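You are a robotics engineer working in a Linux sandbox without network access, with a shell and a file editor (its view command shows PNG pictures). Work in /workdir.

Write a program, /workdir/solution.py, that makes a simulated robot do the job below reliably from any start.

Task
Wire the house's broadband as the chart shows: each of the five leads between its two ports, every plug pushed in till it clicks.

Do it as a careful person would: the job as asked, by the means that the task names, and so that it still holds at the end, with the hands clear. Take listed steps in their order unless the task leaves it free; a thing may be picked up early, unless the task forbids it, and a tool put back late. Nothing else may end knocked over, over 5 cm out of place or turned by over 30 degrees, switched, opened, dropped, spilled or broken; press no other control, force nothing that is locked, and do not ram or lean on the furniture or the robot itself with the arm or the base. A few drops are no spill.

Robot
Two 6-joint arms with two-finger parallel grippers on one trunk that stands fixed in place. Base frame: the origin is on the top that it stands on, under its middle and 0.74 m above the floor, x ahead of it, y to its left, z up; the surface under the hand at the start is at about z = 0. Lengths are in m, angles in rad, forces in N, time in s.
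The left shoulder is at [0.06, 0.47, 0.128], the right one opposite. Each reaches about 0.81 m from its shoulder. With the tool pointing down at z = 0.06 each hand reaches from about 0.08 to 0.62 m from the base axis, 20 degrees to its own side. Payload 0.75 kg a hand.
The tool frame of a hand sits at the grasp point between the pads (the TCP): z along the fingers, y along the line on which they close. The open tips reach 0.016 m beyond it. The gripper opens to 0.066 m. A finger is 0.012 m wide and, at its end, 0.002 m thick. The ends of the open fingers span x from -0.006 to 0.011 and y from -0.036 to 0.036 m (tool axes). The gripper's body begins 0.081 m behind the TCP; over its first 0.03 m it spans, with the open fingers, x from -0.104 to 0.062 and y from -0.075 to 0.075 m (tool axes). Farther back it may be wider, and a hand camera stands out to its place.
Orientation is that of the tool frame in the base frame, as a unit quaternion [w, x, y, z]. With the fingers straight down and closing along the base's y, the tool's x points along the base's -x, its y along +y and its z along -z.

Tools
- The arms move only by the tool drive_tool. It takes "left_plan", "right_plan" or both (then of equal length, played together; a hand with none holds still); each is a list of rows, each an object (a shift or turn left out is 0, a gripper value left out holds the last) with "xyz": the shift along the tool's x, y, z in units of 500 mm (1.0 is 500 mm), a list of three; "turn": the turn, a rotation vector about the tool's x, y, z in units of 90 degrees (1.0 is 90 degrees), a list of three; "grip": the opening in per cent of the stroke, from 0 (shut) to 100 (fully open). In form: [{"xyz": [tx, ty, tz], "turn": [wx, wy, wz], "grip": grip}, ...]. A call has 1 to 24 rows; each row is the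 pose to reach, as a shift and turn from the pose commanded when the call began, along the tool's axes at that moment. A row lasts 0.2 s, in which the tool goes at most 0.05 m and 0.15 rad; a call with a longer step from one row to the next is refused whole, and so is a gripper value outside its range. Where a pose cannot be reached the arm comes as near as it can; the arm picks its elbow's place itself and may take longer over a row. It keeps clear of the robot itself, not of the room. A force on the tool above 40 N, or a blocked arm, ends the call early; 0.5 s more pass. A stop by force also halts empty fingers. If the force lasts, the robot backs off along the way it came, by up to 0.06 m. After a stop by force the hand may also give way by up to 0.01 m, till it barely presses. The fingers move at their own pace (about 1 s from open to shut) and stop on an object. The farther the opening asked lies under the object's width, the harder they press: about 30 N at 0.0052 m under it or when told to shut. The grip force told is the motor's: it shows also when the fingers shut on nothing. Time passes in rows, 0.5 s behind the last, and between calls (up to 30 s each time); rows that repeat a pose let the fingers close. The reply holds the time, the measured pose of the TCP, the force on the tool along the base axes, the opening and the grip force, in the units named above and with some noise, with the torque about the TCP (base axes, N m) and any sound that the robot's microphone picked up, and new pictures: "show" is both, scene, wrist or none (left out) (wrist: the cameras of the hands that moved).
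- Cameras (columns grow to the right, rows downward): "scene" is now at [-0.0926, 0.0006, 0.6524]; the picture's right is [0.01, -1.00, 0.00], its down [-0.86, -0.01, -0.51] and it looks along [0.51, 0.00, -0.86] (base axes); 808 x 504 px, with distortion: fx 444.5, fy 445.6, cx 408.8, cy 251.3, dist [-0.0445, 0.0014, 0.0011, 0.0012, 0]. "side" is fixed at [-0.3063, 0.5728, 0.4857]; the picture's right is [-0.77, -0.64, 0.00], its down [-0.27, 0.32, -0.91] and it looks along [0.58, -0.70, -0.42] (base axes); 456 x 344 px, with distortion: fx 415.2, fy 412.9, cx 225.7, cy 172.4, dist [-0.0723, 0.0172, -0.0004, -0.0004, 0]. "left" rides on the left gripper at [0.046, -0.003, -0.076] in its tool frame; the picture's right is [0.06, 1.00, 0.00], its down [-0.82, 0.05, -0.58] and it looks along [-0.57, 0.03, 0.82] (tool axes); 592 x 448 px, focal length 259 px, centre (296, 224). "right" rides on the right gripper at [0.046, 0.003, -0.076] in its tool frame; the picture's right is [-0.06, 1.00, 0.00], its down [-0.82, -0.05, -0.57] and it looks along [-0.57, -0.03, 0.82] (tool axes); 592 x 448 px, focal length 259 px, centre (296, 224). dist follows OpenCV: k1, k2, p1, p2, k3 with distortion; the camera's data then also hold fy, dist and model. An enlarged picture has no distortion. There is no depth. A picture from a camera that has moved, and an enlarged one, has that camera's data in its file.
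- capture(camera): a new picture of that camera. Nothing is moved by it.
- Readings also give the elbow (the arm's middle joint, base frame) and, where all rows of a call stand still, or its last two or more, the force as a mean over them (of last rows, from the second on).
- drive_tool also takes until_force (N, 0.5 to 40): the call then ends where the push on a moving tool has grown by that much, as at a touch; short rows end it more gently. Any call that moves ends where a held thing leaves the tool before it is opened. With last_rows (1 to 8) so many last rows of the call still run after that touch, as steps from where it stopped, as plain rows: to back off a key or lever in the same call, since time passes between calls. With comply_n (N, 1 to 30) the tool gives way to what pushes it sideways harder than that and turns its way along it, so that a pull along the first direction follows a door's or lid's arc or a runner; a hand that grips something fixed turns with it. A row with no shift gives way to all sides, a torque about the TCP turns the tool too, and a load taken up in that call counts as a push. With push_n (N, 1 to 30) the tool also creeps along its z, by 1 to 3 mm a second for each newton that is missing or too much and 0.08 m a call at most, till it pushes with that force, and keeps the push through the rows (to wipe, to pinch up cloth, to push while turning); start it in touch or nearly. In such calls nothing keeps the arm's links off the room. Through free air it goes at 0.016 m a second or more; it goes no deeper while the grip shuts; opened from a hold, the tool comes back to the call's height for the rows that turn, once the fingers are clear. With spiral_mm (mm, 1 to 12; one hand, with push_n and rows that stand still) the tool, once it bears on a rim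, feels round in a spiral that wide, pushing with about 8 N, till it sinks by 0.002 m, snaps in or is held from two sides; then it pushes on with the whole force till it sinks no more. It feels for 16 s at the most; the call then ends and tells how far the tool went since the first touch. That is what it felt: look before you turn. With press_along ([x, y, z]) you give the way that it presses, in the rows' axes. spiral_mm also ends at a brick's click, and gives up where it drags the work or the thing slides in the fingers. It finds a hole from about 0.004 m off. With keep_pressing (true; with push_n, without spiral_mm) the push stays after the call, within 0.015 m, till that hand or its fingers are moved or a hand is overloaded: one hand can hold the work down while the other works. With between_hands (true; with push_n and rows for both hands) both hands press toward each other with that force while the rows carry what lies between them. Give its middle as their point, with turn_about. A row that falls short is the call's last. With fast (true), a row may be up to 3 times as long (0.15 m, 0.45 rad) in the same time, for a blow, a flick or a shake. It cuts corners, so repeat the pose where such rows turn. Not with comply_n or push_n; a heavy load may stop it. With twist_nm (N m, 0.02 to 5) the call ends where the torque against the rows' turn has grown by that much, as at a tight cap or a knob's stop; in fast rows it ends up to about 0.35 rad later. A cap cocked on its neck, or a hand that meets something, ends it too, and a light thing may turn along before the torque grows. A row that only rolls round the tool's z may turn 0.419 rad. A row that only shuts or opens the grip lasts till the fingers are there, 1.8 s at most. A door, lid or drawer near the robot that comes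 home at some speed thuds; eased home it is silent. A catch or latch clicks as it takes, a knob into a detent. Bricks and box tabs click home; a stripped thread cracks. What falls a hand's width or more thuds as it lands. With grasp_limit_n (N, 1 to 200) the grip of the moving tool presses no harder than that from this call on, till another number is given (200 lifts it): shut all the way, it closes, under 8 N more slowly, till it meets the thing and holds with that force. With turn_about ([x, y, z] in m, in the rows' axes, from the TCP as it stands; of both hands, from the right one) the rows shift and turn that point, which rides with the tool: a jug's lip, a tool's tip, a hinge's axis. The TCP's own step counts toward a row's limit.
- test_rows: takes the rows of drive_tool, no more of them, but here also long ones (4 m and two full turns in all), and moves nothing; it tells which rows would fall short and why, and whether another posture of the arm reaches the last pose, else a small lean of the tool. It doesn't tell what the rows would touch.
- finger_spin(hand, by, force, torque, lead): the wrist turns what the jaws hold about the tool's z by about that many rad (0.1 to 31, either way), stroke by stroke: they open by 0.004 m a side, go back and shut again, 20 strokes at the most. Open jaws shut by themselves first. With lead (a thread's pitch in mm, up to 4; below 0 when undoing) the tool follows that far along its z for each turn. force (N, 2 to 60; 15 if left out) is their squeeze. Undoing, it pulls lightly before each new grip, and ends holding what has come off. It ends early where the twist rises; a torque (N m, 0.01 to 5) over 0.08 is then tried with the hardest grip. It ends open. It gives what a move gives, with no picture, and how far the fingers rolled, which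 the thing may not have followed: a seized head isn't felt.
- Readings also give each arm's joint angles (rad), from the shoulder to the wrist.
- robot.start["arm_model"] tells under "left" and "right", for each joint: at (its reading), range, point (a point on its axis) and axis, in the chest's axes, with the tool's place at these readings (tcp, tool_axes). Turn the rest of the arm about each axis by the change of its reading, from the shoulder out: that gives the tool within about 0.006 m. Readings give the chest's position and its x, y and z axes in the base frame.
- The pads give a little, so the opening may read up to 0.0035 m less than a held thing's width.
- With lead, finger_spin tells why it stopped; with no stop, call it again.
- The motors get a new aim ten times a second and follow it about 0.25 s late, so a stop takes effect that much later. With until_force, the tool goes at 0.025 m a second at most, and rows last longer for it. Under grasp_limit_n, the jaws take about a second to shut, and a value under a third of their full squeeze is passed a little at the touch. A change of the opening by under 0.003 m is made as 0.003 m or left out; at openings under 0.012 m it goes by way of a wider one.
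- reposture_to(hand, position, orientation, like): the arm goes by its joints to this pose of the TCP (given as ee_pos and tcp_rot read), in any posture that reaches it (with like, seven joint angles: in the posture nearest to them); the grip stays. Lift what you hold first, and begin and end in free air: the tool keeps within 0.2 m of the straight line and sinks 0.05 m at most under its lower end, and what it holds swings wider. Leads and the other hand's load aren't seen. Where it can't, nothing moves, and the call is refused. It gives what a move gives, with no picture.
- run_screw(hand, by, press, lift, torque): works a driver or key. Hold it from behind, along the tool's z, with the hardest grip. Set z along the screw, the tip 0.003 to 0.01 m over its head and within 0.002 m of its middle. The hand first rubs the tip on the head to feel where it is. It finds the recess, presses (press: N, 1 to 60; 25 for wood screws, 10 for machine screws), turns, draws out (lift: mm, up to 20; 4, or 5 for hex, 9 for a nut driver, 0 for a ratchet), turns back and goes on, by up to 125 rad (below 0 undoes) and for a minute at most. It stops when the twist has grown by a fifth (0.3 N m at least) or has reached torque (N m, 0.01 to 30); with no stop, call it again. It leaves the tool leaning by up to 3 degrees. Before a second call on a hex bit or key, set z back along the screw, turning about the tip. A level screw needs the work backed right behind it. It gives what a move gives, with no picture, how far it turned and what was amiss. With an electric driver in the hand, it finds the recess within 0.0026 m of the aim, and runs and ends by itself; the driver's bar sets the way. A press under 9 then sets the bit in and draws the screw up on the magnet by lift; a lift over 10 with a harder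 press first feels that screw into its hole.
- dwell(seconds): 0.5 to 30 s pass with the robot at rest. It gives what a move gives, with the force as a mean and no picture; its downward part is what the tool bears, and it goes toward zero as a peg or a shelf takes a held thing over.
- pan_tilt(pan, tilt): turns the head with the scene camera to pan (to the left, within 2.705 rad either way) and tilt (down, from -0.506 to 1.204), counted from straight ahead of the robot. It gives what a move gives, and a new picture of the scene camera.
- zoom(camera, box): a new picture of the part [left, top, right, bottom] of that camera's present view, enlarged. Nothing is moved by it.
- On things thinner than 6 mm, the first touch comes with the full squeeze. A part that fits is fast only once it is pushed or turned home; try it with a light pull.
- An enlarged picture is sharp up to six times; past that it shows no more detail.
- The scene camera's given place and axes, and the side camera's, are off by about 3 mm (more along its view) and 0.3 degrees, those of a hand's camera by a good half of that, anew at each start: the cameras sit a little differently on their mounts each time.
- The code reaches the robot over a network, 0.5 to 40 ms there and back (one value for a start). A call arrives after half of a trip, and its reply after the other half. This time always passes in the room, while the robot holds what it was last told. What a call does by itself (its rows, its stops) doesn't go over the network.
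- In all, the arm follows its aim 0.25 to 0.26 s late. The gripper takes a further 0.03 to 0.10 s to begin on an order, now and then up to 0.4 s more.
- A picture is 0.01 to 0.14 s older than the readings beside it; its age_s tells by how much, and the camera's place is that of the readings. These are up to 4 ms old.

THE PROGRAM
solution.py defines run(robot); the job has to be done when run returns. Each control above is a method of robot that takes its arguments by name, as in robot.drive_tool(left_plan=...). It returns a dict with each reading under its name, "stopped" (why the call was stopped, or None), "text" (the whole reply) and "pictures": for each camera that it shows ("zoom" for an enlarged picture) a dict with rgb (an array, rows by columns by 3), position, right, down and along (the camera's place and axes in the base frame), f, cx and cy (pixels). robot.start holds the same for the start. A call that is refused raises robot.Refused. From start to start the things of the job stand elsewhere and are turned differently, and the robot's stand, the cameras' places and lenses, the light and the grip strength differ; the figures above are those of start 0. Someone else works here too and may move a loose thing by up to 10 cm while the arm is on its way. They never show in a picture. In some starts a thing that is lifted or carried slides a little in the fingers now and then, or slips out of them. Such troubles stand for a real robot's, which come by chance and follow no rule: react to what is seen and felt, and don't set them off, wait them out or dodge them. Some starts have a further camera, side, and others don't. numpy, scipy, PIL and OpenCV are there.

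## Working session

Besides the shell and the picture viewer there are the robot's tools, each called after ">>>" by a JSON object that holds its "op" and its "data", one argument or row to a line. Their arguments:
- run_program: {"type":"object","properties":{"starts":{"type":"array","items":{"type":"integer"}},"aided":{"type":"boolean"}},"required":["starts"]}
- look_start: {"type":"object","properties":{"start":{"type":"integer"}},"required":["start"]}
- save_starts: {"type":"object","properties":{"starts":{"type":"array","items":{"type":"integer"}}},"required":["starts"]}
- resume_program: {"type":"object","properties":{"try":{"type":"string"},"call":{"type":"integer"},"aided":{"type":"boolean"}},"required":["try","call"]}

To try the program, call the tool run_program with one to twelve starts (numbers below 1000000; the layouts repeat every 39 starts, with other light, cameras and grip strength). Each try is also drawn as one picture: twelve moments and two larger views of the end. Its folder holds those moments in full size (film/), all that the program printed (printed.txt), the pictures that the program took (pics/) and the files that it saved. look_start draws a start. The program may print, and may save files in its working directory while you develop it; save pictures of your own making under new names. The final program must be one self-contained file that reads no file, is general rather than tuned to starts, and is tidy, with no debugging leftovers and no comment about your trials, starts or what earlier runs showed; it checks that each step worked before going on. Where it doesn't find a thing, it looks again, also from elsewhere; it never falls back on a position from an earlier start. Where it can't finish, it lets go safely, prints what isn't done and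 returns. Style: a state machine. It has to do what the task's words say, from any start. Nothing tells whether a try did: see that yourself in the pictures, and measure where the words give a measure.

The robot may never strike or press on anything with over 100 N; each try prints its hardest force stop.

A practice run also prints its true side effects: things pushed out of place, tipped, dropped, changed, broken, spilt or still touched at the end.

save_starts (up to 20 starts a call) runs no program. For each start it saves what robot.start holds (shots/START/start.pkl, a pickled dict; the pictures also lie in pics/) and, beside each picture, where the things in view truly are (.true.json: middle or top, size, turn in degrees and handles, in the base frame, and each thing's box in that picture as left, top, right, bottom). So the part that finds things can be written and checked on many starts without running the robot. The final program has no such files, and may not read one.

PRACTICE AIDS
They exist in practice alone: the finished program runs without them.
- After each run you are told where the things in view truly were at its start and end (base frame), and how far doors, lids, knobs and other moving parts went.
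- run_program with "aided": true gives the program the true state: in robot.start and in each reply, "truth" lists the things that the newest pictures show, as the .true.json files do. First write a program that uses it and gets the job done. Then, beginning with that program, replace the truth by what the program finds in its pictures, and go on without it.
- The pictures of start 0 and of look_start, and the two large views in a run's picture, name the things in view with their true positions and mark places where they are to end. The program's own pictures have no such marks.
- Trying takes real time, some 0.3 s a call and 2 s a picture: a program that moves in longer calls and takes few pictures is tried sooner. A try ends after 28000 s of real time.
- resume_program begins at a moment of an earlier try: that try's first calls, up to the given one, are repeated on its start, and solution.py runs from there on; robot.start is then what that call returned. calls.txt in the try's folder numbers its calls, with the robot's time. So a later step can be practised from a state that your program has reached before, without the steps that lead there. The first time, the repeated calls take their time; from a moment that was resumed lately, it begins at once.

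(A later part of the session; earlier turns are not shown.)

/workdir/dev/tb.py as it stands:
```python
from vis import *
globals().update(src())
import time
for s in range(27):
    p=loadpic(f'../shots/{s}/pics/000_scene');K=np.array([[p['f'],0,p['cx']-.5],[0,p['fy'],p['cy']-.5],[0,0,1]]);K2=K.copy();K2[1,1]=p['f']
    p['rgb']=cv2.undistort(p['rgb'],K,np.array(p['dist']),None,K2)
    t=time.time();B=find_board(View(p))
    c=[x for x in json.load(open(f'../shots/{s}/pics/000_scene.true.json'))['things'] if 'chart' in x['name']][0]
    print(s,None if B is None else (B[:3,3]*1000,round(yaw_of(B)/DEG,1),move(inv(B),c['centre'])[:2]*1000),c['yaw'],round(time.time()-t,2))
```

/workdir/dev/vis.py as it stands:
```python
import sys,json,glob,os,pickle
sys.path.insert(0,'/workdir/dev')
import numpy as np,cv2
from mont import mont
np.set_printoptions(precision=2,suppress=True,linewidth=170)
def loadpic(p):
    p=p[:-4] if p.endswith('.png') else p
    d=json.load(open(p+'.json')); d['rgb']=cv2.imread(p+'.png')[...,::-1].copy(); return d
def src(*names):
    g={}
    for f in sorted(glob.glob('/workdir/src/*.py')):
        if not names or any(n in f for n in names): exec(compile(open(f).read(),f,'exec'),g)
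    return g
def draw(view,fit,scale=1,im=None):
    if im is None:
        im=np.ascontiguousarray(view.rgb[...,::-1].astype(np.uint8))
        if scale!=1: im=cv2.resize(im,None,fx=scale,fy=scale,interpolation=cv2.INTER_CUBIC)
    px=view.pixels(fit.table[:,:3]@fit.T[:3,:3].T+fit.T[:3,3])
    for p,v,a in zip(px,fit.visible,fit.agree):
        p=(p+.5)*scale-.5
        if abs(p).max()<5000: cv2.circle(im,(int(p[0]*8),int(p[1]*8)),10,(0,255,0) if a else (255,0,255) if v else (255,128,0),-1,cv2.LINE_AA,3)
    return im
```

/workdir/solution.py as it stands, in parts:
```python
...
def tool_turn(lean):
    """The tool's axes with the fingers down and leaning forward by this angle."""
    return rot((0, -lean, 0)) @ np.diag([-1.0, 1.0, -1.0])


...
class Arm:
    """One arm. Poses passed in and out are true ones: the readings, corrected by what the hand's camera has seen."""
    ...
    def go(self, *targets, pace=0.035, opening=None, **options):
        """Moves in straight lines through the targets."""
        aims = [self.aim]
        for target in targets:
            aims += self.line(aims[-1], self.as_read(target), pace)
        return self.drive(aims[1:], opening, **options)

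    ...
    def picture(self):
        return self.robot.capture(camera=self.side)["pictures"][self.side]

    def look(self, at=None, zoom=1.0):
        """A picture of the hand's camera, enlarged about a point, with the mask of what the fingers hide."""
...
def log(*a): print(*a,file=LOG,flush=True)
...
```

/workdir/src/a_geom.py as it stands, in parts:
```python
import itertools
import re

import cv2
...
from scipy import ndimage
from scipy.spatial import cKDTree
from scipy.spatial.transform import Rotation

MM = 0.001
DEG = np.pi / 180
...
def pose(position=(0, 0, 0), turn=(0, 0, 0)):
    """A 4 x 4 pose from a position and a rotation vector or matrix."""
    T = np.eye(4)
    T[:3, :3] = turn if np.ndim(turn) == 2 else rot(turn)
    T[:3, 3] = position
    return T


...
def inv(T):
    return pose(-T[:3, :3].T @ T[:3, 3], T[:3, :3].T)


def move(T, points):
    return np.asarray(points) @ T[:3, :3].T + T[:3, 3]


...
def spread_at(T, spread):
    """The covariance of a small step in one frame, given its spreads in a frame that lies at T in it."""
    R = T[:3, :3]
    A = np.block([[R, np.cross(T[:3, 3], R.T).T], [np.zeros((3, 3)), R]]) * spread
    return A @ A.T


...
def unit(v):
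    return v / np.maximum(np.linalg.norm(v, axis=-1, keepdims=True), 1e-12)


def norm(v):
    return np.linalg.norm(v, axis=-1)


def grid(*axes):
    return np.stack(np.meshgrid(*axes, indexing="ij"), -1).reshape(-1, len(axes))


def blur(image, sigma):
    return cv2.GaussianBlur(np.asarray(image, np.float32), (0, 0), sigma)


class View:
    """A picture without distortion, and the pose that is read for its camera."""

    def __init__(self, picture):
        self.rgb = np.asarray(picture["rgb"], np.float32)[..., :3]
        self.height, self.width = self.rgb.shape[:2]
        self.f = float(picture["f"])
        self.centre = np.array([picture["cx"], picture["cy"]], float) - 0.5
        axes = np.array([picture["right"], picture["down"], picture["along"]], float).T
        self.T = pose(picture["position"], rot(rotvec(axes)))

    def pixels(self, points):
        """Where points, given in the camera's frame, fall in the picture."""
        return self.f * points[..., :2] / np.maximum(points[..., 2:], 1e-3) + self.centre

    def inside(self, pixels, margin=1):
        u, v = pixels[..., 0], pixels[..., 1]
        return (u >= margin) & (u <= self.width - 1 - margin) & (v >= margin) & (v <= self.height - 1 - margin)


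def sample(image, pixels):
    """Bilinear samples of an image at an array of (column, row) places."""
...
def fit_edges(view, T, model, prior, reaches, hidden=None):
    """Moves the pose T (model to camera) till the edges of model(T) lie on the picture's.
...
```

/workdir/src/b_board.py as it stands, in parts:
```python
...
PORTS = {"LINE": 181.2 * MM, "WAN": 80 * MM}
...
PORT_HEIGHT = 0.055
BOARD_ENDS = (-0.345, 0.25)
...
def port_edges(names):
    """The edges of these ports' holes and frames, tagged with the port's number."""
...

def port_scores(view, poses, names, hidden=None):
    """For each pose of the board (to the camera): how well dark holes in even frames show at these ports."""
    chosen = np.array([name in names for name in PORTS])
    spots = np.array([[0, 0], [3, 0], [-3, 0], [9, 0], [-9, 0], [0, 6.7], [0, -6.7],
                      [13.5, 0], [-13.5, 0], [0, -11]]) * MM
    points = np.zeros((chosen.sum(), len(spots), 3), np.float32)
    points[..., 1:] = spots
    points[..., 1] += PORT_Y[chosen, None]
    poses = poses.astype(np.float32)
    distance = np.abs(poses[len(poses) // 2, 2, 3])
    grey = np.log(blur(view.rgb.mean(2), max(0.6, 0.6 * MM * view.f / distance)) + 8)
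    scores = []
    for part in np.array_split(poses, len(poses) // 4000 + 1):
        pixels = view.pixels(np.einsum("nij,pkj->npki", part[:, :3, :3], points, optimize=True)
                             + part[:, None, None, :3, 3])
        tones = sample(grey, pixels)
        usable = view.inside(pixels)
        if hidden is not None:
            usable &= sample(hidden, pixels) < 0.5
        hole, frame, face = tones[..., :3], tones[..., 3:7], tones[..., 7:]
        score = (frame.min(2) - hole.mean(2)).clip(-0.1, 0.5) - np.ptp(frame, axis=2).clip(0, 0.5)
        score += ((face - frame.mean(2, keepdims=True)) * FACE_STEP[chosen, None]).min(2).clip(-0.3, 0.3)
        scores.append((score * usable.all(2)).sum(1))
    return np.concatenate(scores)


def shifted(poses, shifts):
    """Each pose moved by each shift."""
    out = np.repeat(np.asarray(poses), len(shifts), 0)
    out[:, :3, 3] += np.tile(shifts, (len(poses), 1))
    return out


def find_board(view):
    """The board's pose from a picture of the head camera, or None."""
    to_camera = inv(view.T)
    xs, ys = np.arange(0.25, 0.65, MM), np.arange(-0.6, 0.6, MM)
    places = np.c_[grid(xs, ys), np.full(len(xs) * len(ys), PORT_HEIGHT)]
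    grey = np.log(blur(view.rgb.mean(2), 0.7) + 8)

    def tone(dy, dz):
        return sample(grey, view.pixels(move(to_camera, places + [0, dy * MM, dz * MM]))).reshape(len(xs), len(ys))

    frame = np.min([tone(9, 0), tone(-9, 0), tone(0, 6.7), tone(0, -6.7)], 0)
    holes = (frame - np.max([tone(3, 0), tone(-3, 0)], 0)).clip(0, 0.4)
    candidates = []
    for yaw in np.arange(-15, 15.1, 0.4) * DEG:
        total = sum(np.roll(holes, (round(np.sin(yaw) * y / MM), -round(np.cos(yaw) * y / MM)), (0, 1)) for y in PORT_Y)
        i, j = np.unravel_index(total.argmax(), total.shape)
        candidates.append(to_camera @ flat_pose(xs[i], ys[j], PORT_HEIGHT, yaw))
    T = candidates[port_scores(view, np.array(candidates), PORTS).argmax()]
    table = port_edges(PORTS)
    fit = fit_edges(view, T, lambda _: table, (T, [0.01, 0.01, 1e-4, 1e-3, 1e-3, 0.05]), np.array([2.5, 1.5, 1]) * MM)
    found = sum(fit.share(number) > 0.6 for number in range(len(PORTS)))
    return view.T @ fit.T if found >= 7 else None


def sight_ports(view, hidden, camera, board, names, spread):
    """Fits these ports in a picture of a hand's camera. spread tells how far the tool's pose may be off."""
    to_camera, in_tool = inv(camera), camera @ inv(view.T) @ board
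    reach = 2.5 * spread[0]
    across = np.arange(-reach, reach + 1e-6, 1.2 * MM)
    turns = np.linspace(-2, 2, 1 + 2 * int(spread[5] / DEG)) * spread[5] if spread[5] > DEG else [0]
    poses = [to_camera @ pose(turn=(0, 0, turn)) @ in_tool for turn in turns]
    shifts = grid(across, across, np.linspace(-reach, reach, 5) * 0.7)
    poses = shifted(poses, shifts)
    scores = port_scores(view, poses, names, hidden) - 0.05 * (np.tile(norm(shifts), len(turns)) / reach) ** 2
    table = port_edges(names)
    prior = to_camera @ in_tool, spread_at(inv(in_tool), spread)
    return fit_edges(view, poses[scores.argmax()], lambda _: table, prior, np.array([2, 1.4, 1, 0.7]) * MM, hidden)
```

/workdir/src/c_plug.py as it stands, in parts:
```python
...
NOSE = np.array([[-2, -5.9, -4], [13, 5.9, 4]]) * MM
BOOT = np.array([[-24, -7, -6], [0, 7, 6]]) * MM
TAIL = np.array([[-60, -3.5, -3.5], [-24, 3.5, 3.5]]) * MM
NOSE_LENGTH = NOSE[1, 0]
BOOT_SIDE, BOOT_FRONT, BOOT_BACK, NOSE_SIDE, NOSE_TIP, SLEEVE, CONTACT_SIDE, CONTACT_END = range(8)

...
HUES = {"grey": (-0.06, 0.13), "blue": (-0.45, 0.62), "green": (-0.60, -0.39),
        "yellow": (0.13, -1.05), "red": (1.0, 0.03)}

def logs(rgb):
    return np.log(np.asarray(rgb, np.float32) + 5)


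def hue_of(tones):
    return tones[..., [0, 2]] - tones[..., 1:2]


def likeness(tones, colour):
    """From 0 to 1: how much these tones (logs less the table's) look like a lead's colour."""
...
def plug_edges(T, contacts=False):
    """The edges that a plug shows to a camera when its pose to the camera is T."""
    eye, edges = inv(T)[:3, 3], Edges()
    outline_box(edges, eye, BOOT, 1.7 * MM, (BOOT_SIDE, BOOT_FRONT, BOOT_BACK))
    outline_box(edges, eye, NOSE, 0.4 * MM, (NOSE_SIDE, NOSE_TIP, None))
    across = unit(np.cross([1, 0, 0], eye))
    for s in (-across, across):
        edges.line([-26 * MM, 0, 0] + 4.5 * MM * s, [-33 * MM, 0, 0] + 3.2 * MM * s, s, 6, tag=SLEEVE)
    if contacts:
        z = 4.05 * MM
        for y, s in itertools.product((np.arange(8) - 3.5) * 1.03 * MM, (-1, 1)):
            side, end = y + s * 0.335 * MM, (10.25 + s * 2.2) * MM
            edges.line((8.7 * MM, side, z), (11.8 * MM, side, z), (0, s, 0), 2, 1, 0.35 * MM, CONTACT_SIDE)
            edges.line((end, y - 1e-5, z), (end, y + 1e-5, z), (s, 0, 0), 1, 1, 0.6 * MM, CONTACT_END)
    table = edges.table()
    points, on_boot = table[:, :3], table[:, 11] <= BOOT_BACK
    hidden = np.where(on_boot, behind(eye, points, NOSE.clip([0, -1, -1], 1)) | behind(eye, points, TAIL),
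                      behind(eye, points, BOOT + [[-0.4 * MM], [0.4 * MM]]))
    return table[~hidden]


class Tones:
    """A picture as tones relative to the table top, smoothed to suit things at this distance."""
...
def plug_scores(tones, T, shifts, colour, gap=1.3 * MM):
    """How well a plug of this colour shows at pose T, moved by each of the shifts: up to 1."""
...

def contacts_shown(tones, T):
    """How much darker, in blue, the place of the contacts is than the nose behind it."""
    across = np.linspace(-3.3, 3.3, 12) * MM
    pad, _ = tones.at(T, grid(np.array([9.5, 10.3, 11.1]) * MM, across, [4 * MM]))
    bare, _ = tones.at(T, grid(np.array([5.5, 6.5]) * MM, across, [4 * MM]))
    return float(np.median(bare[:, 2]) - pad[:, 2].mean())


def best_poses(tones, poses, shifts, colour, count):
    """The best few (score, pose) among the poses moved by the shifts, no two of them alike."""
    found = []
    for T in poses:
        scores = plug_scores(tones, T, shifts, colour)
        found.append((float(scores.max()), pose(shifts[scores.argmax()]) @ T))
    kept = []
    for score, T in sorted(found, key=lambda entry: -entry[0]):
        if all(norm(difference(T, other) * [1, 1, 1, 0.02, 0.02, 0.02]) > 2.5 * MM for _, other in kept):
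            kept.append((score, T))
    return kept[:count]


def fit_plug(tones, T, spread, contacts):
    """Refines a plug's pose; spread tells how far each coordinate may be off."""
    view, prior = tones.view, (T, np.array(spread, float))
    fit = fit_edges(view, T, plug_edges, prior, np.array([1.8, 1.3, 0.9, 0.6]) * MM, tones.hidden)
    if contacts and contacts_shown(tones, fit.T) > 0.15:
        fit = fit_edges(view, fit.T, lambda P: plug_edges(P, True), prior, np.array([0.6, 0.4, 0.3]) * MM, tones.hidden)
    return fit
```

```bash
cd /workdir && python3 -c "import cv2,scipy,numpy;print(cv2.__version__,scipy.__version__,numpy.__version__)" && python3 - <<'E'
s=open('src/a_geom.py').read()
s=s.replace("from scipy.spatial import cKDTree\n","from scipy.optimize import linear_sum_assignment\n")
s=s.replace("import itertools\nimport re\n","import itertools\nfrom dataclasses import dataclass\n")
open('src/a_geom.py','w').write(s)

s=open('src/b_board.py').read()
a=s.index("def port_scores");b=s.index("def shifted")
s=s[:a]+'''def port_scores(view, poses, table, hidden=None):
    """For each pose of the board (to the camera): how much of these edges the picture shows."""
    middle = poses[len(poses) // 2]
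    table = table[view.inside(view.pixels(move(middle, table[:, :3])), -view.width / 3)][1::4]
    if len(table) == 0:
        return np.zeros(len(poses))
    points = (table[:, None, :3] + [[-1.2 * MM], [1.2 * MM]] * table[:, None, 6:9]).astype(np.float32)
    distance = move(middle, table[:, :3])[:, 2].mean()
    grey = logs(blur(view.rgb.mean(2), max(0.6, 0.5 * MM * view.f / distance)))
    scores = []
    for part in np.array_split(poses.astype(np.float32), len(poses) // 2000 + 1):
        pixels = view.pixels(np.einsum("nij,pkj->npki", part[:, :3, :3], points, optimize=True)
                             + part[:, None, None, :3, 3])
        tones, usable = sample(grey, pixels), view.inside(pixels)
        if hidden is not None:
            usable &= sample(hidden, pixels) < 0.5
        steps = (tones[..., 1] - tones[..., 0]) * table[:, 9]
        scores.append(((steps.clip(-0.3, 0.3) - 0.05) * usable.all(2)).sum(1))
    return np.concatenate(scores)


'''+s[b:]
s=s.replace("grey = np.log(blur(view.rgb.mean(2), 0.7) + 8)","grey = logs(blur(view.rgb.mean(2), 0.7))")
s=s.replace('''    T = candidates[port_scores(view, np.array(candidates), PORTS).argmax()]
    table = port_edges(PORTS)
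''','''    table = port_edges(PORTS)
    T = candidates[port_scores(view, np.array(candidates), table).argmax()]
''')
a=s.index("def sight_ports")
s=s[:a]+'''def sight_ports(view, hidden, camera, board, names, spread):
    """Fits these ports in a picture of a hand's camera. spread tells how far the tool's pose may be off."""
    to_camera, in_tool = inv(camera), camera @ inv(view.T) @ board
    reach = 3 * spread[0]
    across = np.linspace(-reach, reach, 1 + 2 * int(np.ceil(reach / MM)))
    turns = np.arange(-int(spread[5] / DEG), int(spread[5] / DEG) + 1) * 2.5 * DEG
    shifts = grid(across, across, [-reach / 2, 0, reach / 2])
    poses = shifted([to_camera @ pose(turn=(0, 0, turn)) @ in_tool for turn in turns], shifts)
    table = port_edges(names)
    scores = port_scores(view, poses, table, hidden) - 0.5 * (np.tile(norm(shifts), len(turns)) / reach) ** 2
    prior = to_camera @ in_tool, spread_at(inv(in_tool), spread)
    return fit_edges(view, poses[scores.argmax()], lambda _: table, prior, np.array([2, 1.4, 1, 0.7]) * MM, hidden)
'''
open('src/b_board.py','w').write(s)

s=open('src/c_plug.py').read()
s=s.replace('''def logs(rgb):
    return np.log(np.asarray(rgb, np.float32) + 5)


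''','')
a=s.index("def contacts_shown");b=s.index("def best_poses")
s=s[:a]+'''def find_contacts(view, T, reach):
    """Moves a plug's pose onto the stripes of its contacts. Gives that pose and the match, up to 1."""
    step, tones, best = 0.1 * MM, logs(view.rgb[..., 2]), (T, -1.0)
    xs, ys = np.arange(-36, 28) * step, np.arange(-54, 55) * step
    stripes = np.abs(ys[:, None] - CONTACT_YS).min(1) < 0.335 * MM
    pattern = -blur(np.outer(np.abs(xs) < 2.2 * MM, stripes), 1.5)
    more = int(reach / step)
    xs, ys = np.arange(-36 - more, 28 + more) * step, np.arange(-54 - more, 55 + more) * step
    for scale in (0.94, 1, 1.06):
        P = pose(move(T, CONTACTS) * (scale - 1)) @ T
        plane = sample(tones, view.pixels(move(P, CONTACTS + grid(xs, ys, [0])))).reshape(len(xs), len(ys))
        match = cv2.matchTemplate(plane - blur(plane, 8), pattern - blur(pattern, 8), cv2.TM_CCOEFF_NORMED)
        i, j = np.unravel_index(match.argmax(), match.shape)
        if match[i, j] > best[1]:
            found = move(P, CONTACTS + [(i - more) * step, (j - more) * step, 0])
            here = move(P, CONTACTS)
            best = pose(found * here[2] / found[2] - here) @ P, float(match[i, j])
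    return best


'''+s[b:]
a=s.index("def fit_plug")
s=s[:a]+'''def fit_plug(tones, T, colour, spread, reach):
    """Refines a plug's pose in a close picture; spread tells how far each coordinate may be off.
    Gives the fit, and whether the contacts show."""
    view, prior = tones.view, (T, np.array(spread, float))
    anchored, match = find_contacts(view, T, reach)
    if match < 0.55:
        return fit_edges(view, T, plug_edges, prior, np.array([1.8, 1.3, 0.9, 0.6]) * MM, tones.hidden), False
    pitches = np.arange(-30, 31, 2) * DEG
    poses = [anchored @ pose(CONTACTS, (0, pitch, 0)) @ pose(-CONTACTS) for pitch in pitches]
    across = np.linspace(-4, 4, 9) * MM
    steps = [norm(tones.at(P, grid([-1.5 * MM], across, [5.9 * MM]))[0].mean(0)
                  - tones.at(P, grid([4 * MM], across, [4 * MM]))[0].mean(0)) for P in poses]
    scores = [plug_scores(tones, P, np.zeros((1, 3)), colour, 0.7 * MM)[0] for P in poses]
    T = poses[np.argmax(scores + 0.2 * np.array(steps) / max(steps) - 0.1 * pitches ** 2)]
    reaches = np.array([1, 0.8, 0.6, 0.4, 0.3]) * MM
    return fit_edges(view, T, lambda P: plug_edges(P, True), prior, reaches, tones.hidden), True


def plug_mask(view, T):
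    """What a plug at this pose hides in a picture."""
    mask = np.zeros((view.height, view.width), np.uint8)
    for box in (NOSE, BOOT):
        corners = view.pixels(move(T, grid(*(box + [[-0.3 * MM], [0.3 * MM]]).T)))
        cv2.fillConvexPoly(mask, cv2.convexHull(corners.round().astype(np.int32)), 1)
    return mask.astype(np.float32)
'''
s=s.replace("NOSE_LENGTH = NOSE[1, 0]\n","TIP = pose((NOSE[1, 0], 0, 0))\nCONTACTS = np.array([10.25, 0, 4.05]) * MM\nCONTACT_YS = (np.arange(8) - 3.5) * 1.03 * MM\nLYING_HEIGHT = BOOT[1, 2]\n")
s=s.replace('''        z = 4.05 * MM
        for y, s in itertools.product((np.arange(8) - 3.5) * 1.03 * MM, (-1, 1)):
            side, end = y + s * 0.335 * MM, (10.25 + s * 2.2) * MM
''','''        x, _, z = CONTACTS
        for y, s in itertools.product(CONTACT_YS, (-1, 1)):
            side, end = y + s * 0.335 * MM, x + s * 2.2 * MM
''').replace("(8.7 * MM, side, z), (11.8 * MM, side, z)","(x - 1.5 * MM, side, z), (x + 1.5 * MM, side, z)")
open('src/c_plug.py','w').write(s)
s=open('src/a_geom.py').read()
s=s.replace('''class View:''','''def logs(rgb):
    return np.log(np.asarray(rgb, np.float32) + 5)


class View:''')
open('src/a_geom.py','w').write(s)
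E
cat > src/d_chart.py <<'E'


# ------------------------------------------------------------------ the chart

CHART_BEHIND = 0.205  # about how far it stands behind the ports


def lettering(ink):
    """What a line of text looks like, whatever its size: the whole of it, and its last letter."""
    rows, columns = np.nonzero(ink)
    ink = ink[rows.min():rows.max() + 1, columns.min():columns.max() + 1].astype(np.float32)
    gaps = np.flatnonzero(ink.sum(0) == 0)
    last = ink[:, gaps[-1] + 1:] if len(gaps) else ink
    margin = max(int(0.8 * len(ink)) - last.shape[1], 0) // 2
    parts = [blur(cv2.resize(part, size, interpolation=cv2.INTER_AREA), 1).ravel()
             for part, size in ((ink, (60, 16)), (np.pad(last, ((0, 0), (margin, margin))), (13, 16)))]
    return np.concatenate([unit(part - part.mean()) for part in parts]) / np.sqrt(2)


def printed(text):
    page = np.zeros((120, 600), np.uint8)
    cv2.putText(page, text, (20, 90), cv2.FONT_HERSHEY_SIMPLEX, 3, 255, 9)
    return page > 127


def read_chart(view, board):
    """The two ports of each lead, the left one first, as the chart gives them; None if it can't be read."""
    zs, ys = np.arange(0.36, -0.06, -MM), np.arange(0.45, -0.55, -MM)
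    places = grid(zs, ys, [CHART_BEHIND])[:, ::-1]
    sheet = sample(blur(view.rgb, 0.5), view.pixels(move(inv(view.T) @ board, places))).reshape(len(zs), len(ys), 3)
    tones = logs(sheet) - logs(cv2.morphologyEx(blur(sheet, 1.5), cv2.MORPH_CLOSE, np.ones((45, 45), np.uint8)))
    _, marks, boxes, _ = cv2.connectedComponentsWithStats((tones.min(2) < -0.2).astype(np.uint8))
    bars = [k for k, (_, _, w, h, _) in enumerate(boxes) if 100 < w < 220 and 12 < h < w / 3]
    groups = [[k for k in bars if np.abs(boxes[k, [0, 2]] - boxes[first, [0, 2]]).max() < 20] for first in bars]
    bars = max(groups, key=len, default=[])
    if len(bars) != len(HUES):
        return None
    _, letters, sizes, middles = cv2.connectedComponentsWithStats((tones.max(2) < -0.6).astype(np.uint8))
    hues, labels = [], []
    for bar in bars:
        rows, columns = np.nonzero(marks == bar)
        hues.append(hue_of(np.median(tones[rows, columns][columns < columns.min() + 15], 0)))
        for end, side in ((columns.min(), -1), (columns.max(), 1)):
            level = rows[np.abs(columns - end) < 12].mean()
            away = (middles[:, 0] - end) * side
            word = (away > 0) & (away < 115) & (np.abs(middles[:, 1] - level) < 13) & (np.abs(sizes[:, 3] - 25) < 14)
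            if not word.any():
                return None
            labels.append(lettering(word[letters]))
    match = np.array(labels) @ np.array([lettering(printed(name)) for name in PORTS]).T
    rows, chosen = linear_sum_assignment(-match)
    trace("chart", match[rows, chosen], match[rows, chosen] - np.sort(match, 1)[:, -2])
    if (match[rows, chosen] < np.maximum(match.max(1) - 0.1, 0.35)).any():
        return None
    names = np.array(list(PORTS))[chosen].reshape(-1, 2).tolist()
    _, colours = linear_sum_assignment(norm(np.array(hues)[:, None] - np.array(list(HUES.values()))))
    return {list(HUES)[colour]: sorted(pair, key=lambda name: -PORTS[name]) for colour, pair in zip(colours, names)}
E
cat > src/d_survey.py <<'E'


# ------------------------------------------------- what the head camera shows

BOARD_FRONT = 0.02                # how far the wooden base stands out before the ports
TABLE = (0.04, 0.62, -0.56, 0.56)  # the part of the top that is searched: x from, x to, y from, y to


class Head:
    def __init__(self, robot):
        self.robot, self.view = robot, None

    def turn(self, pan, tilt):
        self.view = View(self.robot.pan_tilt(pan=pan, tilt=tilt)["pictures"]["scene"])

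    def zoom(self, points):
        """An enlarged picture that holds these points."""
        pixels = self.view.pixels(move(inv(self.view.T), points))
        size = np.array([self.view.width, self.view.height])
        half = size / 2 * np.clip((np.ptp(pixels, axis=0) / size).max(), 1 / 6, 1)
        middle = ((pixels.min(0) + pixels.max(0)) / 2).clip(half, size - half)
        box = np.r_[middle - half, middle + half].round().astype(int).tolist()
        return View(self.robot.zoom(camera="scene", box=box)["pictures"]["zoom"])


@dataclass
class Plug:
    colour: str
    T: np.ndarray
    score: float


class Survey:
    """The table as some pictures show it: where each lead's colour lies, and the loose plugs."""

    def __init__(self, views, board):
        self.xs, self.ys = np.arange(*TABLE[:2], MM), np.arange(*TABLE[2:], MM)
        self.places = grid(self.xs, self.ys, [LYING_HEIGHT]).reshape(len(self.xs), len(self.ys), 3)
        on_board = move(inv(board), self.places)
        beside = (on_board[..., 1] < BOARD_ENDS[0]) | (on_board[..., 1] > BOARD_ENDS[1])
        searched = (on_board[..., 0] < 0.025) | beside
        self.open = (on_board[..., 0] < -BOARD_FRONT) | beside
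        margins = []
        for view in views:
            pixels = view.pixels(move(inv(view.T), self.places))
            margins.append(np.minimum(pixels, [view.width - 1, view.height - 1] - pixels).min(2))
        self.source = np.where(searched & (np.max(margins, 0) > 1), np.argmax(margins, 0), -1)
        self.white = np.median(np.concatenate([
            sample(view.rgb, view.pixels(move(inv(view.T), self.places[self.open & (self.source == k)][::17])))
            for k, view in enumerate(views)]), 0)
        self.tones = [Tones(view, self.white, 0.75) for view in views]
        image = np.zeros(self.places.shape, np.float32)
        for k, tones in enumerate(self.tones):
            image[self.source == k] = tones.at(inv(tones.view.T), self.places[self.source == k])[0]
        self.maps = {colour: likeness(image, colour) for colour in HUES}
        self.plugs = {colour: self.find_plugs(colour) for colour in HUES}

    def find_plugs(self, colour):
        """The plugs of a colour, the clearest first."""
        thick = blur(self.maps[colour], 3.5)
        peaks = np.argwhere((thick > 0.55) & (thick == ndimage.maximum_filter(thick, 21)) & (self.source >= 0))
        taken, found = [], []
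        for i, j in sorted(peaks.tolist(), key=lambda at: (not self.open[at[0], at[1]], -thick[at[0], at[1]])):
            place, tones = self.places[i, j], self.tones[self.source[i, j]]
            if len(taken) == 18 or any(norm(place - other) < 10 * MM for other in taken):
                continue
            taken.append(place)
            to_camera = inv(tones.view.T)
            poses = [to_camera @ pose(place, (0, 0, yaw)) @ pose(-BOOT.mean(0)) for yaw in np.arange(0, 360, 12) * DEG]
            near = grid(np.arange(-12, 13, 2), np.arange(-12, 13, 2), [0])
            near = near[thick[(i + near[:, 0]).clip(0, len(self.xs) - 1), (j + near[:, 1]).clip(0, len(self.ys) - 1)] > 0.45]
            score, T = best_poses(tones, poses, near * MM @ to_camera[:3, :3].T, colour, 1)[0]
            if score > 0.4:
                poses = [T @ pose(turn=(0, 0, yaw)) for yaw in np.arange(-9, 10, 3) * DEG]
                near = grid(np.arange(-3, 3.1, 0.75), np.arange(-3, 3.1, 0.75), [0])
                score, T = best_poses(tones, poses, near * MM @ to_camera[:3, :3].T, colour, 1)[0]
                found.append(Plug(colour, tones.view.T @ T, score))
        plugs = []
        for plug in sorted(found, key=lambda plug: -plug.score):
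            middle = move(plug.T, BOOT.mean(0))
            if plug.score > 0.55 and all(norm(move(other.T, BOOT.mean(0)) - middle) > 12 * MM for other in plugs):
                plugs.append(plug)
        return plugs

    def at(self, image, points):
        """A map's values at places on the table."""
        return sample(image.astype(np.float32), (points[..., 1::-1] - [self.ys[0], self.xs[0]]) / MM)
E
cat > dev/t3.py <<'E'
def run(robot):
    L,R=Arm(robot,'left'),Arm(robot,'right')
    for A in(L,R): A.go(pose((0.24,A.sign*0.45,0.22),tool_turn(0)))
    H=Head(robot);H.turn(0,.9)
    B=find_board(H.zoom(grid([.33,.53],[-.42,.38],[PORT_HEIGHT])))
    H.zoom(move(B,grid([CHART_BEHIND],[-.36,.24],[-.03,.32])))
    for ys in([-.52,.03],[-.03,.52]): H.zoom(grid([.06,B[0,3]],ys,[0]))
    for A,y in((L,.01),(R,-.2287)):
        A.look(move(A.tool,[0,0,.016]),1.8)
        T=B@pose((-.12,y,.045),tool_turn(25*DEG))
        A.go(T,T)
        A.look(move(B,[0,y,0]),1.8)
        A.go(pose((0.24,A.sign*0.45,0.22),tool_turn(0)))
E
cat > dev/build.py <<'E'
import sys,glob,re
final='--final' in sys.argv
parts=[open(f).read() for f in sorted(glob.glob('/workdir/src/*.py'))]
extra=[open('/workdir/dev/'+f).read() for f in sys.argv[1:] if f[0]!='-']
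s=''.join(parts)
if final:
    s=''.join(l for l in s.splitlines(True) if not l.strip().startswith('trace('))
    assert 'trace' not in s
elif not any('def trace' in e for e in extra): s+='\n\ndef trace(*a,**k): pass\n'
s+=''.join('\n\n'+e for e in extra)
compile(s,'solution.py','exec')
open('/workdir/solution.py','w').write(s)
E
sed -i 's/^    g={}$/    g={"trace":lambda *a,**k:None,"__name__":"__main__"}/' dev/vis.py
cd dev && python3 tb.py | tail -5; python3 build.py t3.py
```

```text
4.12.0 1.16.1 2.3.5
22 (array([384.44, -45.12,  55.  ]), np.float64(0.4), array([205.97, -82.38])) -92.0 0.48
23 (array([483.62,  -0.79,  55.  ]), np.float64(-0.0), array([202.4 , -38.08])) -89.0 0.46
24 (array([344.66, 104.58,  55.01]), np.float64(0.1), array([190.24, -75.84])) -89.0 0.25
25 (array([375.63,  50.62,  54.99]), np.float64(-0.1), array([212.45, -59.34])) -88.0 0.29
26 (array([429.88,  56.25,  54.99]), np.float64(0.4), array([ 215.09, -131.93])) -90.0 0.44
```

>>> {"op": "run_program", "data": {
  "starts": [1,3,4,5,7,8,9,10],
  "aided": true
}}

```text
start 1: the program ran to its end; ended at 18 s after 15 calls; force stops 0; side effects: none; picture: runs/012_start1/film.png
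truly, at the start (base frame, m): grey lead middle [0.323, 0.365, 0.003]; grey plug middle [0.447, 0.401, 0.006], turned -90.0 degrees; grey plug middle [0.447, 0.329, 0.006], turned -90.0 degrees; blue lead middle [0.186, 0.013, 0.004]; blue plug middle [0.312, 0.052, 0.006], turned -85.0 degrees; blue plug middle [0.308, -0.012, 0.007], turned -86.0 degrees; green lead middle [0.265, 0.123, 0.003]; green plug middle [0.366, 0.205, 0.006], turned -67.0 degrees; green plug middle [0.393, 0.138, 0.006], turned -67.0 degrees; yellow lead middle [0.201, -0.24, 0.003]; yellow plug middle [0.3, -0.157, 0.006], turned -66.0 degrees; yellow plug middle [0.329, -0.222, 0.006], turned -66.0 degrees; red lead middle [0.292, -0.036, 0.003]; red plug middle [0.393, 0.045, 0.006], turned -67.0 degrees; red plug middle [0.421, -0.022, 0.006], turned -67.0 degrees; wiring chart middle [0.696, 0.065, 0.173], turned -90.0 degrees
truly, at the end (base frame, m): grey lead middle [0.323, 0.365, 0.003]; grey plug middle [0.447, 0.401, 0.006], turned -90.0 degrees; grey plug middle [0.447, 0.329, 0.006], turned -90.0 degrees; blue lead middle [0.186, 0.013, 0.004]; blue plug middle [0.312, 0.052, 0.006], turned -85.0 degrees; blue plug middle [0.308, -0.012, 0.007], turned -86.0 degrees; green lead middle [0.265, 0.123, 0.003]; green plug middle [0.366, 0.205, 0.006], turned -67.0 degrees; green plug middle [0.393, 0.138, 0.006], turned -67.0 degrees; yellow lead middle [0.201, -0.24, 0.003]; yellow plug middle [0.3, -0.157, 0.006], turned -66.0 degrees; yellow plug middle [0.329, -0.222, 0.006], turned -66.0 degrees; red lead middle [0.292, -0.036, 0.003]; red plug middle [0.393, 0.045, 0.006], turned -67.0 degrees; red plug middle [0.421, -0.022, 0.006], turned -67.0 degrees

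start 3: the program ran to its end; ended at 18 s after 15 calls; force stops 0; side effects: none; picture: runs/012_start3/film.png
truly, at the start (base frame, m): grey lead middle [0.278, 0.363, 0.003]; grey plug middle [0.404, 0.392, 0.006], turned -93.0 degrees; grey plug middle [0.4, 0.32, 0.006], turned -93.0 degrees; blue lead middle [0.21, -0.042, 0.003]; blue plug middle [0.316, 0.032, 0.006], turned -71.0 degrees; blue plug middle [0.339, -0.036, 0.006], turned -71.0 degrees; green lead middle [0.279, 0.236, 0.003]; green plug middle [0.406, 0.26, 0.006], turned -95.0 degrees; green plug middle [0.4, 0.188, 0.006], turned -95.0 degrees; yellow lead middle [0.218, -0.245, 0.003]; yellow plug middle [0.334, -0.188, 0.006], turned -80.0 degrees; yellow plug middle [0.347, -0.259, 0.006], turned -80.0 degrees; red lead middle [0.275, 0.039, 0.004]; red plug middle [0.396, 0.086, 0.006], turned -84.0 degrees; red plug middle [0.403, 0.014, 0.006], turned -84.0 degrees; wiring chart middle [0.685, 0.096, 0.173], turned -91.0 degrees
truly, at the end (base frame, m): grey lead middle [0.278, 0.363, 0.003]; grey plug middle [0.404, 0.392, 0.006], turned -93.0 degrees; grey plug middle [0.4, 0.32, 0.006], turned -93.0 degrees; blue lead middle [0.21, -0.042, 0.003]; blue plug middle [0.316, 0.032, 0.006], turned -71.0 degrees; blue plug middle [0.339, -0.036, 0.006], turned -71.0 degrees; green lead middle [0.279, 0.236, 0.003]; green plug middle [0.406, 0.26, 0.006], turned -95.0 degrees; green plug middle [0.4, 0.188, 0.006], turned -95.0 degrees; yellow lead middle [0.218, -0.245, 0.003]; yellow plug middle [0.334, -0.188, 0.006], turned -80.0 degrees; yellow plug middle [0.347, -0.259, 0.006], turned -80.0 degrees; red lead middle [0.275, 0.039, 0.004]; red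 plug middle [0.396, 0.086, 0.006], turned -84.0 degrees; red plug middle [0.403, 0.014, 0.006], turned -84.0 degrees

start 4: the program ran to its end; ended at 18 s after 15 calls; force stops 0; side effects: none; picture: runs/012_start4/film.png
truly, at the start (base frame, m): grey lead middle [0.159, 0.253, 0.003]; grey plug middle [0.289, 0.26, 0.006], turned -103.0 degrees; grey plug middle [0.272, 0.19, 0.006], turned -103.0 degrees; blue lead middle [0.134, -0.035, 0.003]; blue plug middle [0.262, -0.052, 0.006], turned -114.0 degrees; blue plug middle [0.233, -0.118, 0.006], turned -114.0 degrees; green lead middle [0.228, 0.096, 0.003]; green plug middle [0.353, 0.13, 0.006], turned -91.0 degrees; green plug middle [0.352, 0.058, 0.006], turned -91.0 degrees; yellow lead middle [0.251, -0.263, 0.003]; yellow plug middle [0.356, -0.186, 0.006], turned -70.0 degrees; yellow plug middle [0.381, -0.254, 0.006], turned -70.0 degrees; red lead middle [0.234, -0.09, 0.005]; red plug middle [0.324, 0.0, 0.006], turned -61.0 degrees; red plug middle [0.359, -0.063, 0.006], turned -61.0 degrees; wiring chart middle [0.636, -0.092, 0.173], turned -90.0 degrees
truly, at the end (base frame, m): grey lead middle [0.159, 0.253, 0.003]; grey plug middle [0.289, 0.26, 0.006], turned -103.0 degrees; grey plug middle [0.272, 0.19, 0.006], turned -103.0 degrees; blue lead middle [0.134, -0.035, 0.003]; blue plug middle [0.262, -0.052, 0.006], turned -114.0 degrees; blue plug middle [0.233, -0.118, 0.006], turned -114.0 degrees; green lead middle [0.228, 0.096, 0.003]; green plug middle [0.353, 0.13, 0.006], turned -91.0 degrees; green plug middle [0.352, 0.058, 0.006], turned -91.0 degrees; yellow lead middle [0.251, -0.263, 0.003]; yellow plug middle [0.356, -0.186,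 0.006], turned -70.0 degrees; yellow plug middle [0.381, -0.254, 0.006], turned -70.0 degrees; red lead middle [0.234, -0.09, 0.005]; red plug middle [0.324, 0.0, 0.006], turned -61.0 degrees; red plug middle [0.359, -0.063, 0.006], turned -61.0 degrees

start 5: the program ran to its end; ended at 18 s after 15 calls; force stops 0; side effects: none; picture: runs/012_start5/film.png
truly, at the start (base frame, m): grey lead middle [0.17, 0.202, 0.004]; grey plug middle [0.295, 0.215, 0.006], turned -101.0 degrees; grey plug middle [0.29, 0.144, 0.006], turned -101.0 degrees; blue lead middle [0.183, -0.092, 0.003]; blue plug middle [0.314, -0.094, 0.006], turned -106.0 degrees; blue plug middle [0.29, -0.162, 0.006], turned -105.0 degrees; green lead middle [0.167, 0.158, 0.003]; green plug middle [0.294, 0.183, 0.006], turned -94.0 degrees; green plug middle [0.288, 0.111, 0.006], turned -94.0 degrees; yellow lead middle [0.079, -0.219, 0.003]; yellow plug middle [0.193, -0.158, 0.006], turned -78.0 degrees; yellow plug middle [0.208, -0.228, 0.006], turned -78.0 degrees; red lead middle [0.169, -0.052, 0.005]; red plug middle [0.273, 0.02, 0.006], turned -75.0 degrees; red plug middle [0.3, -0.043, 0.007], turned -71.0 degrees; wiring chart middle [0.595, -0.034, 0.173], turned -90.0 degrees
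truly, at the end (base frame, m): grey lead middle [0.17, 0.202, 0.004]; grey plug middle [0.295, 0.215, 0.006], turned -101.0 degrees; grey plug middle [0.29, 0.144, 0.006], turned -101.0 degrees; blue lead middle [0.183, -0.092, 0.003]; blue plug middle [0.314, -0.094, 0.006], turned -106.0 degrees; blue plug middle [0.29, -0.162, 0.006], turned -105.0 degrees; green lead middle [0.167, 0.158, 0.003]; green plug middle [0.294, 0.183, 0.006], turned -94.0 degrees; green plug middle [0.288, 0.111, 0.006], turned -94.0 degrees; yellow lead middle [0.079, -0.219, 0.003]; yellow plug middle [0.193, -0.158, 0.006], turned -78.0 degrees; yellow plug middle [0.208, -0.228, 0.006], turned -78.0 degrees; red lead middle [0.169, -0.052, 0.005]; red plug middle [0.273, 0.02, 0.006], turned -75.0 degrees; red plug middle [0.3, -0.043, 0.007], turned -71.0 degrees

start 7: the program crashed; ended at 6 s after 4 calls; force stops 0; side effects: none; picture: runs/012_start7/film.png
truly, at the start (base frame, m): grey lead middle [0.261, 0.342, 0.003]; grey plug middle [0.391, 0.349, 0.006], turned -103.0 degrees; grey plug middle [0.374, 0.278, 0.006], turned -103.0 degrees; blue lead middle [0.162, -0.153, 0.004]; blue plug middle [0.288, -0.102, 0.006], turned -80.0 degrees; blue plug middle [0.28, -0.172, 0.006], turned -78.0 degrees; green lead middle [0.249, 0.152, 0.003]; green plug middle [0.378, 0.157, 0.006], turned -104.0 degrees; green plug middle [0.361, 0.087, 0.006], turned -104.0 degrees; yellow lead middle [0.165, -0.238, 0.004]; yellow plug middle [0.286, -0.247, 0.006], turned -111.0 degrees; yellow plug middle [0.282, -0.3, 0.006], turned -105.0 degrees; red lead middle [0.25, -0.048, 0.003]; red plug middle [0.353, 0.031, 0.006], turned -69.0 degrees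; red plug middle [0.379, -0.036, 0.006], turned -69.0 degrees; wiring chart middle [0.647, -0.002, 0.173], turned -89.0 degrees
truly, at the end (base frame, m): grey lead middle [0.261, 0.342, 0.003]; grey plug middle [0.391, 0.349, 0.006], turned -103.0 degrees; grey plug middle [0.374, 0.278, 0.006], turned -103.0 degrees; blue lead middle [0.162, -0.153, 0.004]; blue plug middle [0.288, -0.102, 0.006], turned -80.0 degrees; blue plug middle [0.28, -0.172, 0.006], turned -78.0 degrees; green lead middle [0.249, 0.152, 0.003]; green plug middle [0.378, 0.157, 0.006], turned -104.0 degrees; green plug middle [0.361, 0.087, 0.006], turned -104.0 degrees; yellow lead middle [0.165, -0.238, 0.004]; yellow plug middle [0.286, -0.247, 0.006], turned -111.0 degrees; yellow plug middle [0.282, -0.3, 0.006], turned -105.0 degrees; red lead middle [0.25, -0.048, 0.003]; red plug middle [0.353, 0.031, 0.006], turned -69.0 degrees; red plug middle [0.379, -0.036, 0.006], turned -69.0 degrees
Traceback (most recent call last):
  File "solution.py", line 815, in run
    H.zoom(move(B,grid([CHART_BEHIND],[-.36,.24],[-.03,.32])))
           ~~~~^^^^^^^^^^^^^^^^^^^^^^^^^^^^^^^^^^^^^^^^^^^^^^
  File "solution.py", line 41, in move
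    return np.asarray(points) @ T[:3, :3].T + T[:3, 3]
                                ~^^^^^^^^
TypeError: 'NoneType' object is not subscriptable

start 8: the program ran to its end; ended at 18 s after 15 calls; force stops 0; side effects: none; picture: runs/012_start8/film.png
truly, at the start (base frame, m): grey lead middle [0.272, 0.223, 0.004]; grey plug middle [0.403, 0.255, 0.006], turned -88.0 degrees; grey plug middle [0.388, 0.19, 0.007], turned -86.0 degrees; blue lead middle [0.171, -0.058, 0.003]; blue plug middle [0.299, -0.042, 0.006], turned -99.0 degrees; blue plug middle [0.288, -0.113, 0.006], turned -99.0 degrees; green lead middle [0.278, 0.145, 0.004]; green plug middle [0.4, 0.12, 0.006], turned -117.0 degrees; green plug middle [0.383, 0.068, 0.006], turned -113.0 degrees; yellow lead middle [0.276, -0.255, 0.003]; yellow plug middle [0.398, -0.212, 0.006], turned -86.0 degrees; yellow plug middle [0.402, -0.284, 0.006], turned -87.0 degrees; red lead middle [0.281, -0.037, 0.004]; red plug middle [0.409, -0.016, 0.006], turned -96.0 degrees; red plug middle [0.401, -0.088, 0.006], turned -96.0 degrees; wiring chart middle [0.697, -0.036, 0.173], turned -89.0 degrees
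truly, at the end (base frame, m): grey lead middle [0.272, 0.223, 0.004]; grey plug middle [0.403, 0.255, 0.006], turned -88.0 degrees; grey plug middle [0.388, 0.19, 0.007], turned -86.0 degrees; blue lead middle [0.171, -0.058, 0.003]; blue plug middle [0.299, -0.042, 0.006], turned -99.0 degrees; blue plug middle [0.288, -0.113, 0.006], turned -99.0 degrees; green lead middle [0.278, 0.145, 0.004]; green plug middle [0.4, 0.12, 0.006], turned -117.0 degrees; green plug middle [0.383, 0.068, 0.006], turned -113.0 degrees; yellow lead middle [0.276, -0.255, 0.003]; yellow plug middle [0.398, -0.212, 0.006], turned -86.0 degrees; yellow plug middle [0.402, -0.284, 0.006], turned -87.0 degrees; red lead middle [0.281, -0.037, 0.004]; red plug middle [0.409, -0.016, 0.006], turned -96.0 degrees; red plug middle [0.401, -0.088, 0.006], turned -96.0 degrees

start 9: the program ran to its end; ended at 18 s after 15 calls; force stops 0; side effects: none; picture: runs/012_start9/film.png
truly, at the start (base frame, m): grey lead middle [0.093, 0.225, 0.004]; grey plug middle [0.229, 0.224, 0.006], turned -107.0 degrees; grey plug middle [0.193, 0.147, 0.007], turned -108.0 degrees; blue lead middle [0.134, -0.092, 0.003]; blue plug middle [0.262, -0.077, 0.006], turned -99.0 degrees; blue plug middle [0.25, -0.148, 0.006], turned -99.0 degrees; green lead middle [0.2, 0.165, 0.003]; green plug middle [0.324, 0.203, 0.006], turned -89.0 degrees; green plug middle [0.325, 0.131, 0.006], turned -89.0 degrees; yellow lead middle [0.229, -0.283, 0.003]; yellow plug middle [0.356, -0.308, 0.006], turned -117.0 degrees; yellow plug middle [0.323, -0.372, 0.006], turned -117.0 degrees; red lead middle [0.213, 0.019, 0.003]; red plug middle [0.321, 0.09, 0.006], turned -73.0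 degrees; red plug middle [0.343, 0.021, 0.006], turned -73.0 degrees; wiring chart middle [0.599, -0.007, 0.173], turned -90.0 degrees
truly, at the end (base frame, m): grey lead middle [0.093, 0.225, 0.004]; grey plug middle [0.229, 0.224, 0.006], turned -107.0 degrees; grey plug middle [0.193, 0.147, 0.007], turned -108.0 degrees; blue lead middle [0.134, -0.092, 0.003]; blue plug middle [0.262, -0.077, 0.006], turned -99.0 degrees; blue plug middle [0.25, -0.148, 0.006], turned -99.0 degrees; green lead middle [0.2, 0.165, 0.003]; green plug middle [0.324, 0.203, 0.006], turned -89.0 degrees; green plug middle [0.325, 0.131, 0.006], turned -89.0 degrees; yellow lead middle [0.229, -0.283, 0.003]; yellow plug middle [0.356, -0.308, 0.006], turned -117.0 degrees; yellow plug middle [0.323, -0.372, 0.006], turned -117.0 degrees; red lead middle [0.213, 0.019, 0.003]; red plug middle [0.321, 0.09, 0.006], turned -73.0 degrees; red plug middle [0.343, 0.021, 0.006], turned -73.0 degrees

start 10: the program ran to its end; ended at 17 s after 15 calls; force stops 0; side effects: none; picture: runs/012_start10/film.png
truly, at the start (base frame, m): grey lead middle [0.185, 0.287, 0.003]; grey plug middle [0.313, 0.27, 0.006], turned -114.0 degrees; grey plug middle [0.284, 0.204, 0.006], turned -114.0 degrees; blue lead middle [0.174, -0.037, 0.004]; blue plug middle [0.3, 0.003, 0.006], turned -89.0 degrees; blue plug middle [0.297, -0.071, 0.006], turned -87.0 degrees; green lead middle [0.235, 0.108, 0.003]; green plug middle [0.349, 0.168, 0.006], turned -78.0 degrees; green plug middle [0.364, 0.098, 0.006], turned -78.0 degrees; yellow lead middle [0.196, -0.26, 0.003]; yellow plug middle [0.324, -0.242, 0.006], turned -98.0 degrees; yellow plug middle [0.314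, -0.313, 0.006], turned -98.0 degrees; red lead middle [0.241, -0.018, 0.003]; red plug middle [0.358, 0.028, 0.006], turned -88.0 degrees; red plug middle [0.373, -0.043, 0.006], turned -85.0 degrees; wiring chart middle [0.634, -0.025, 0.173], turned -90.0 degrees
truly, at the end (base frame, m): grey lead middle [0.185, 0.287, 0.003]; grey plug middle [0.313, 0.27, 0.006], turned -114.0 degrees; grey plug middle [0.284, 0.204, 0.006], turned -114.0 degrees; blue lead middle [0.174, -0.037, 0.004]; blue plug middle [0.3, 0.003, 0.006], turned -89.0 degrees; blue plug middle [0.297, -0.071, 0.006], turned -87.0 degrees; green lead middle [0.235, 0.108, 0.003]; green plug middle [0.349, 0.168, 0.006], turned -78.0 degrees; green plug middle [0.364, 0.098, 0.006], turned -78.0 degrees; yellow lead middle [0.196, -0.26, 0.003]; yellow plug middle [0.324, -0.242, 0.006], turned -98.0 degrees; yellow plug middle [0.314, -0.313, 0.006], turned -98.0 degrees; red lead middle [0.241, -0.018, 0.003]; red plug middle [0.358, 0.028, 0.006], turned -88.0 degrees; red plug middle [0.373, -0.043, 0.006], turned -85.0 degrees
```

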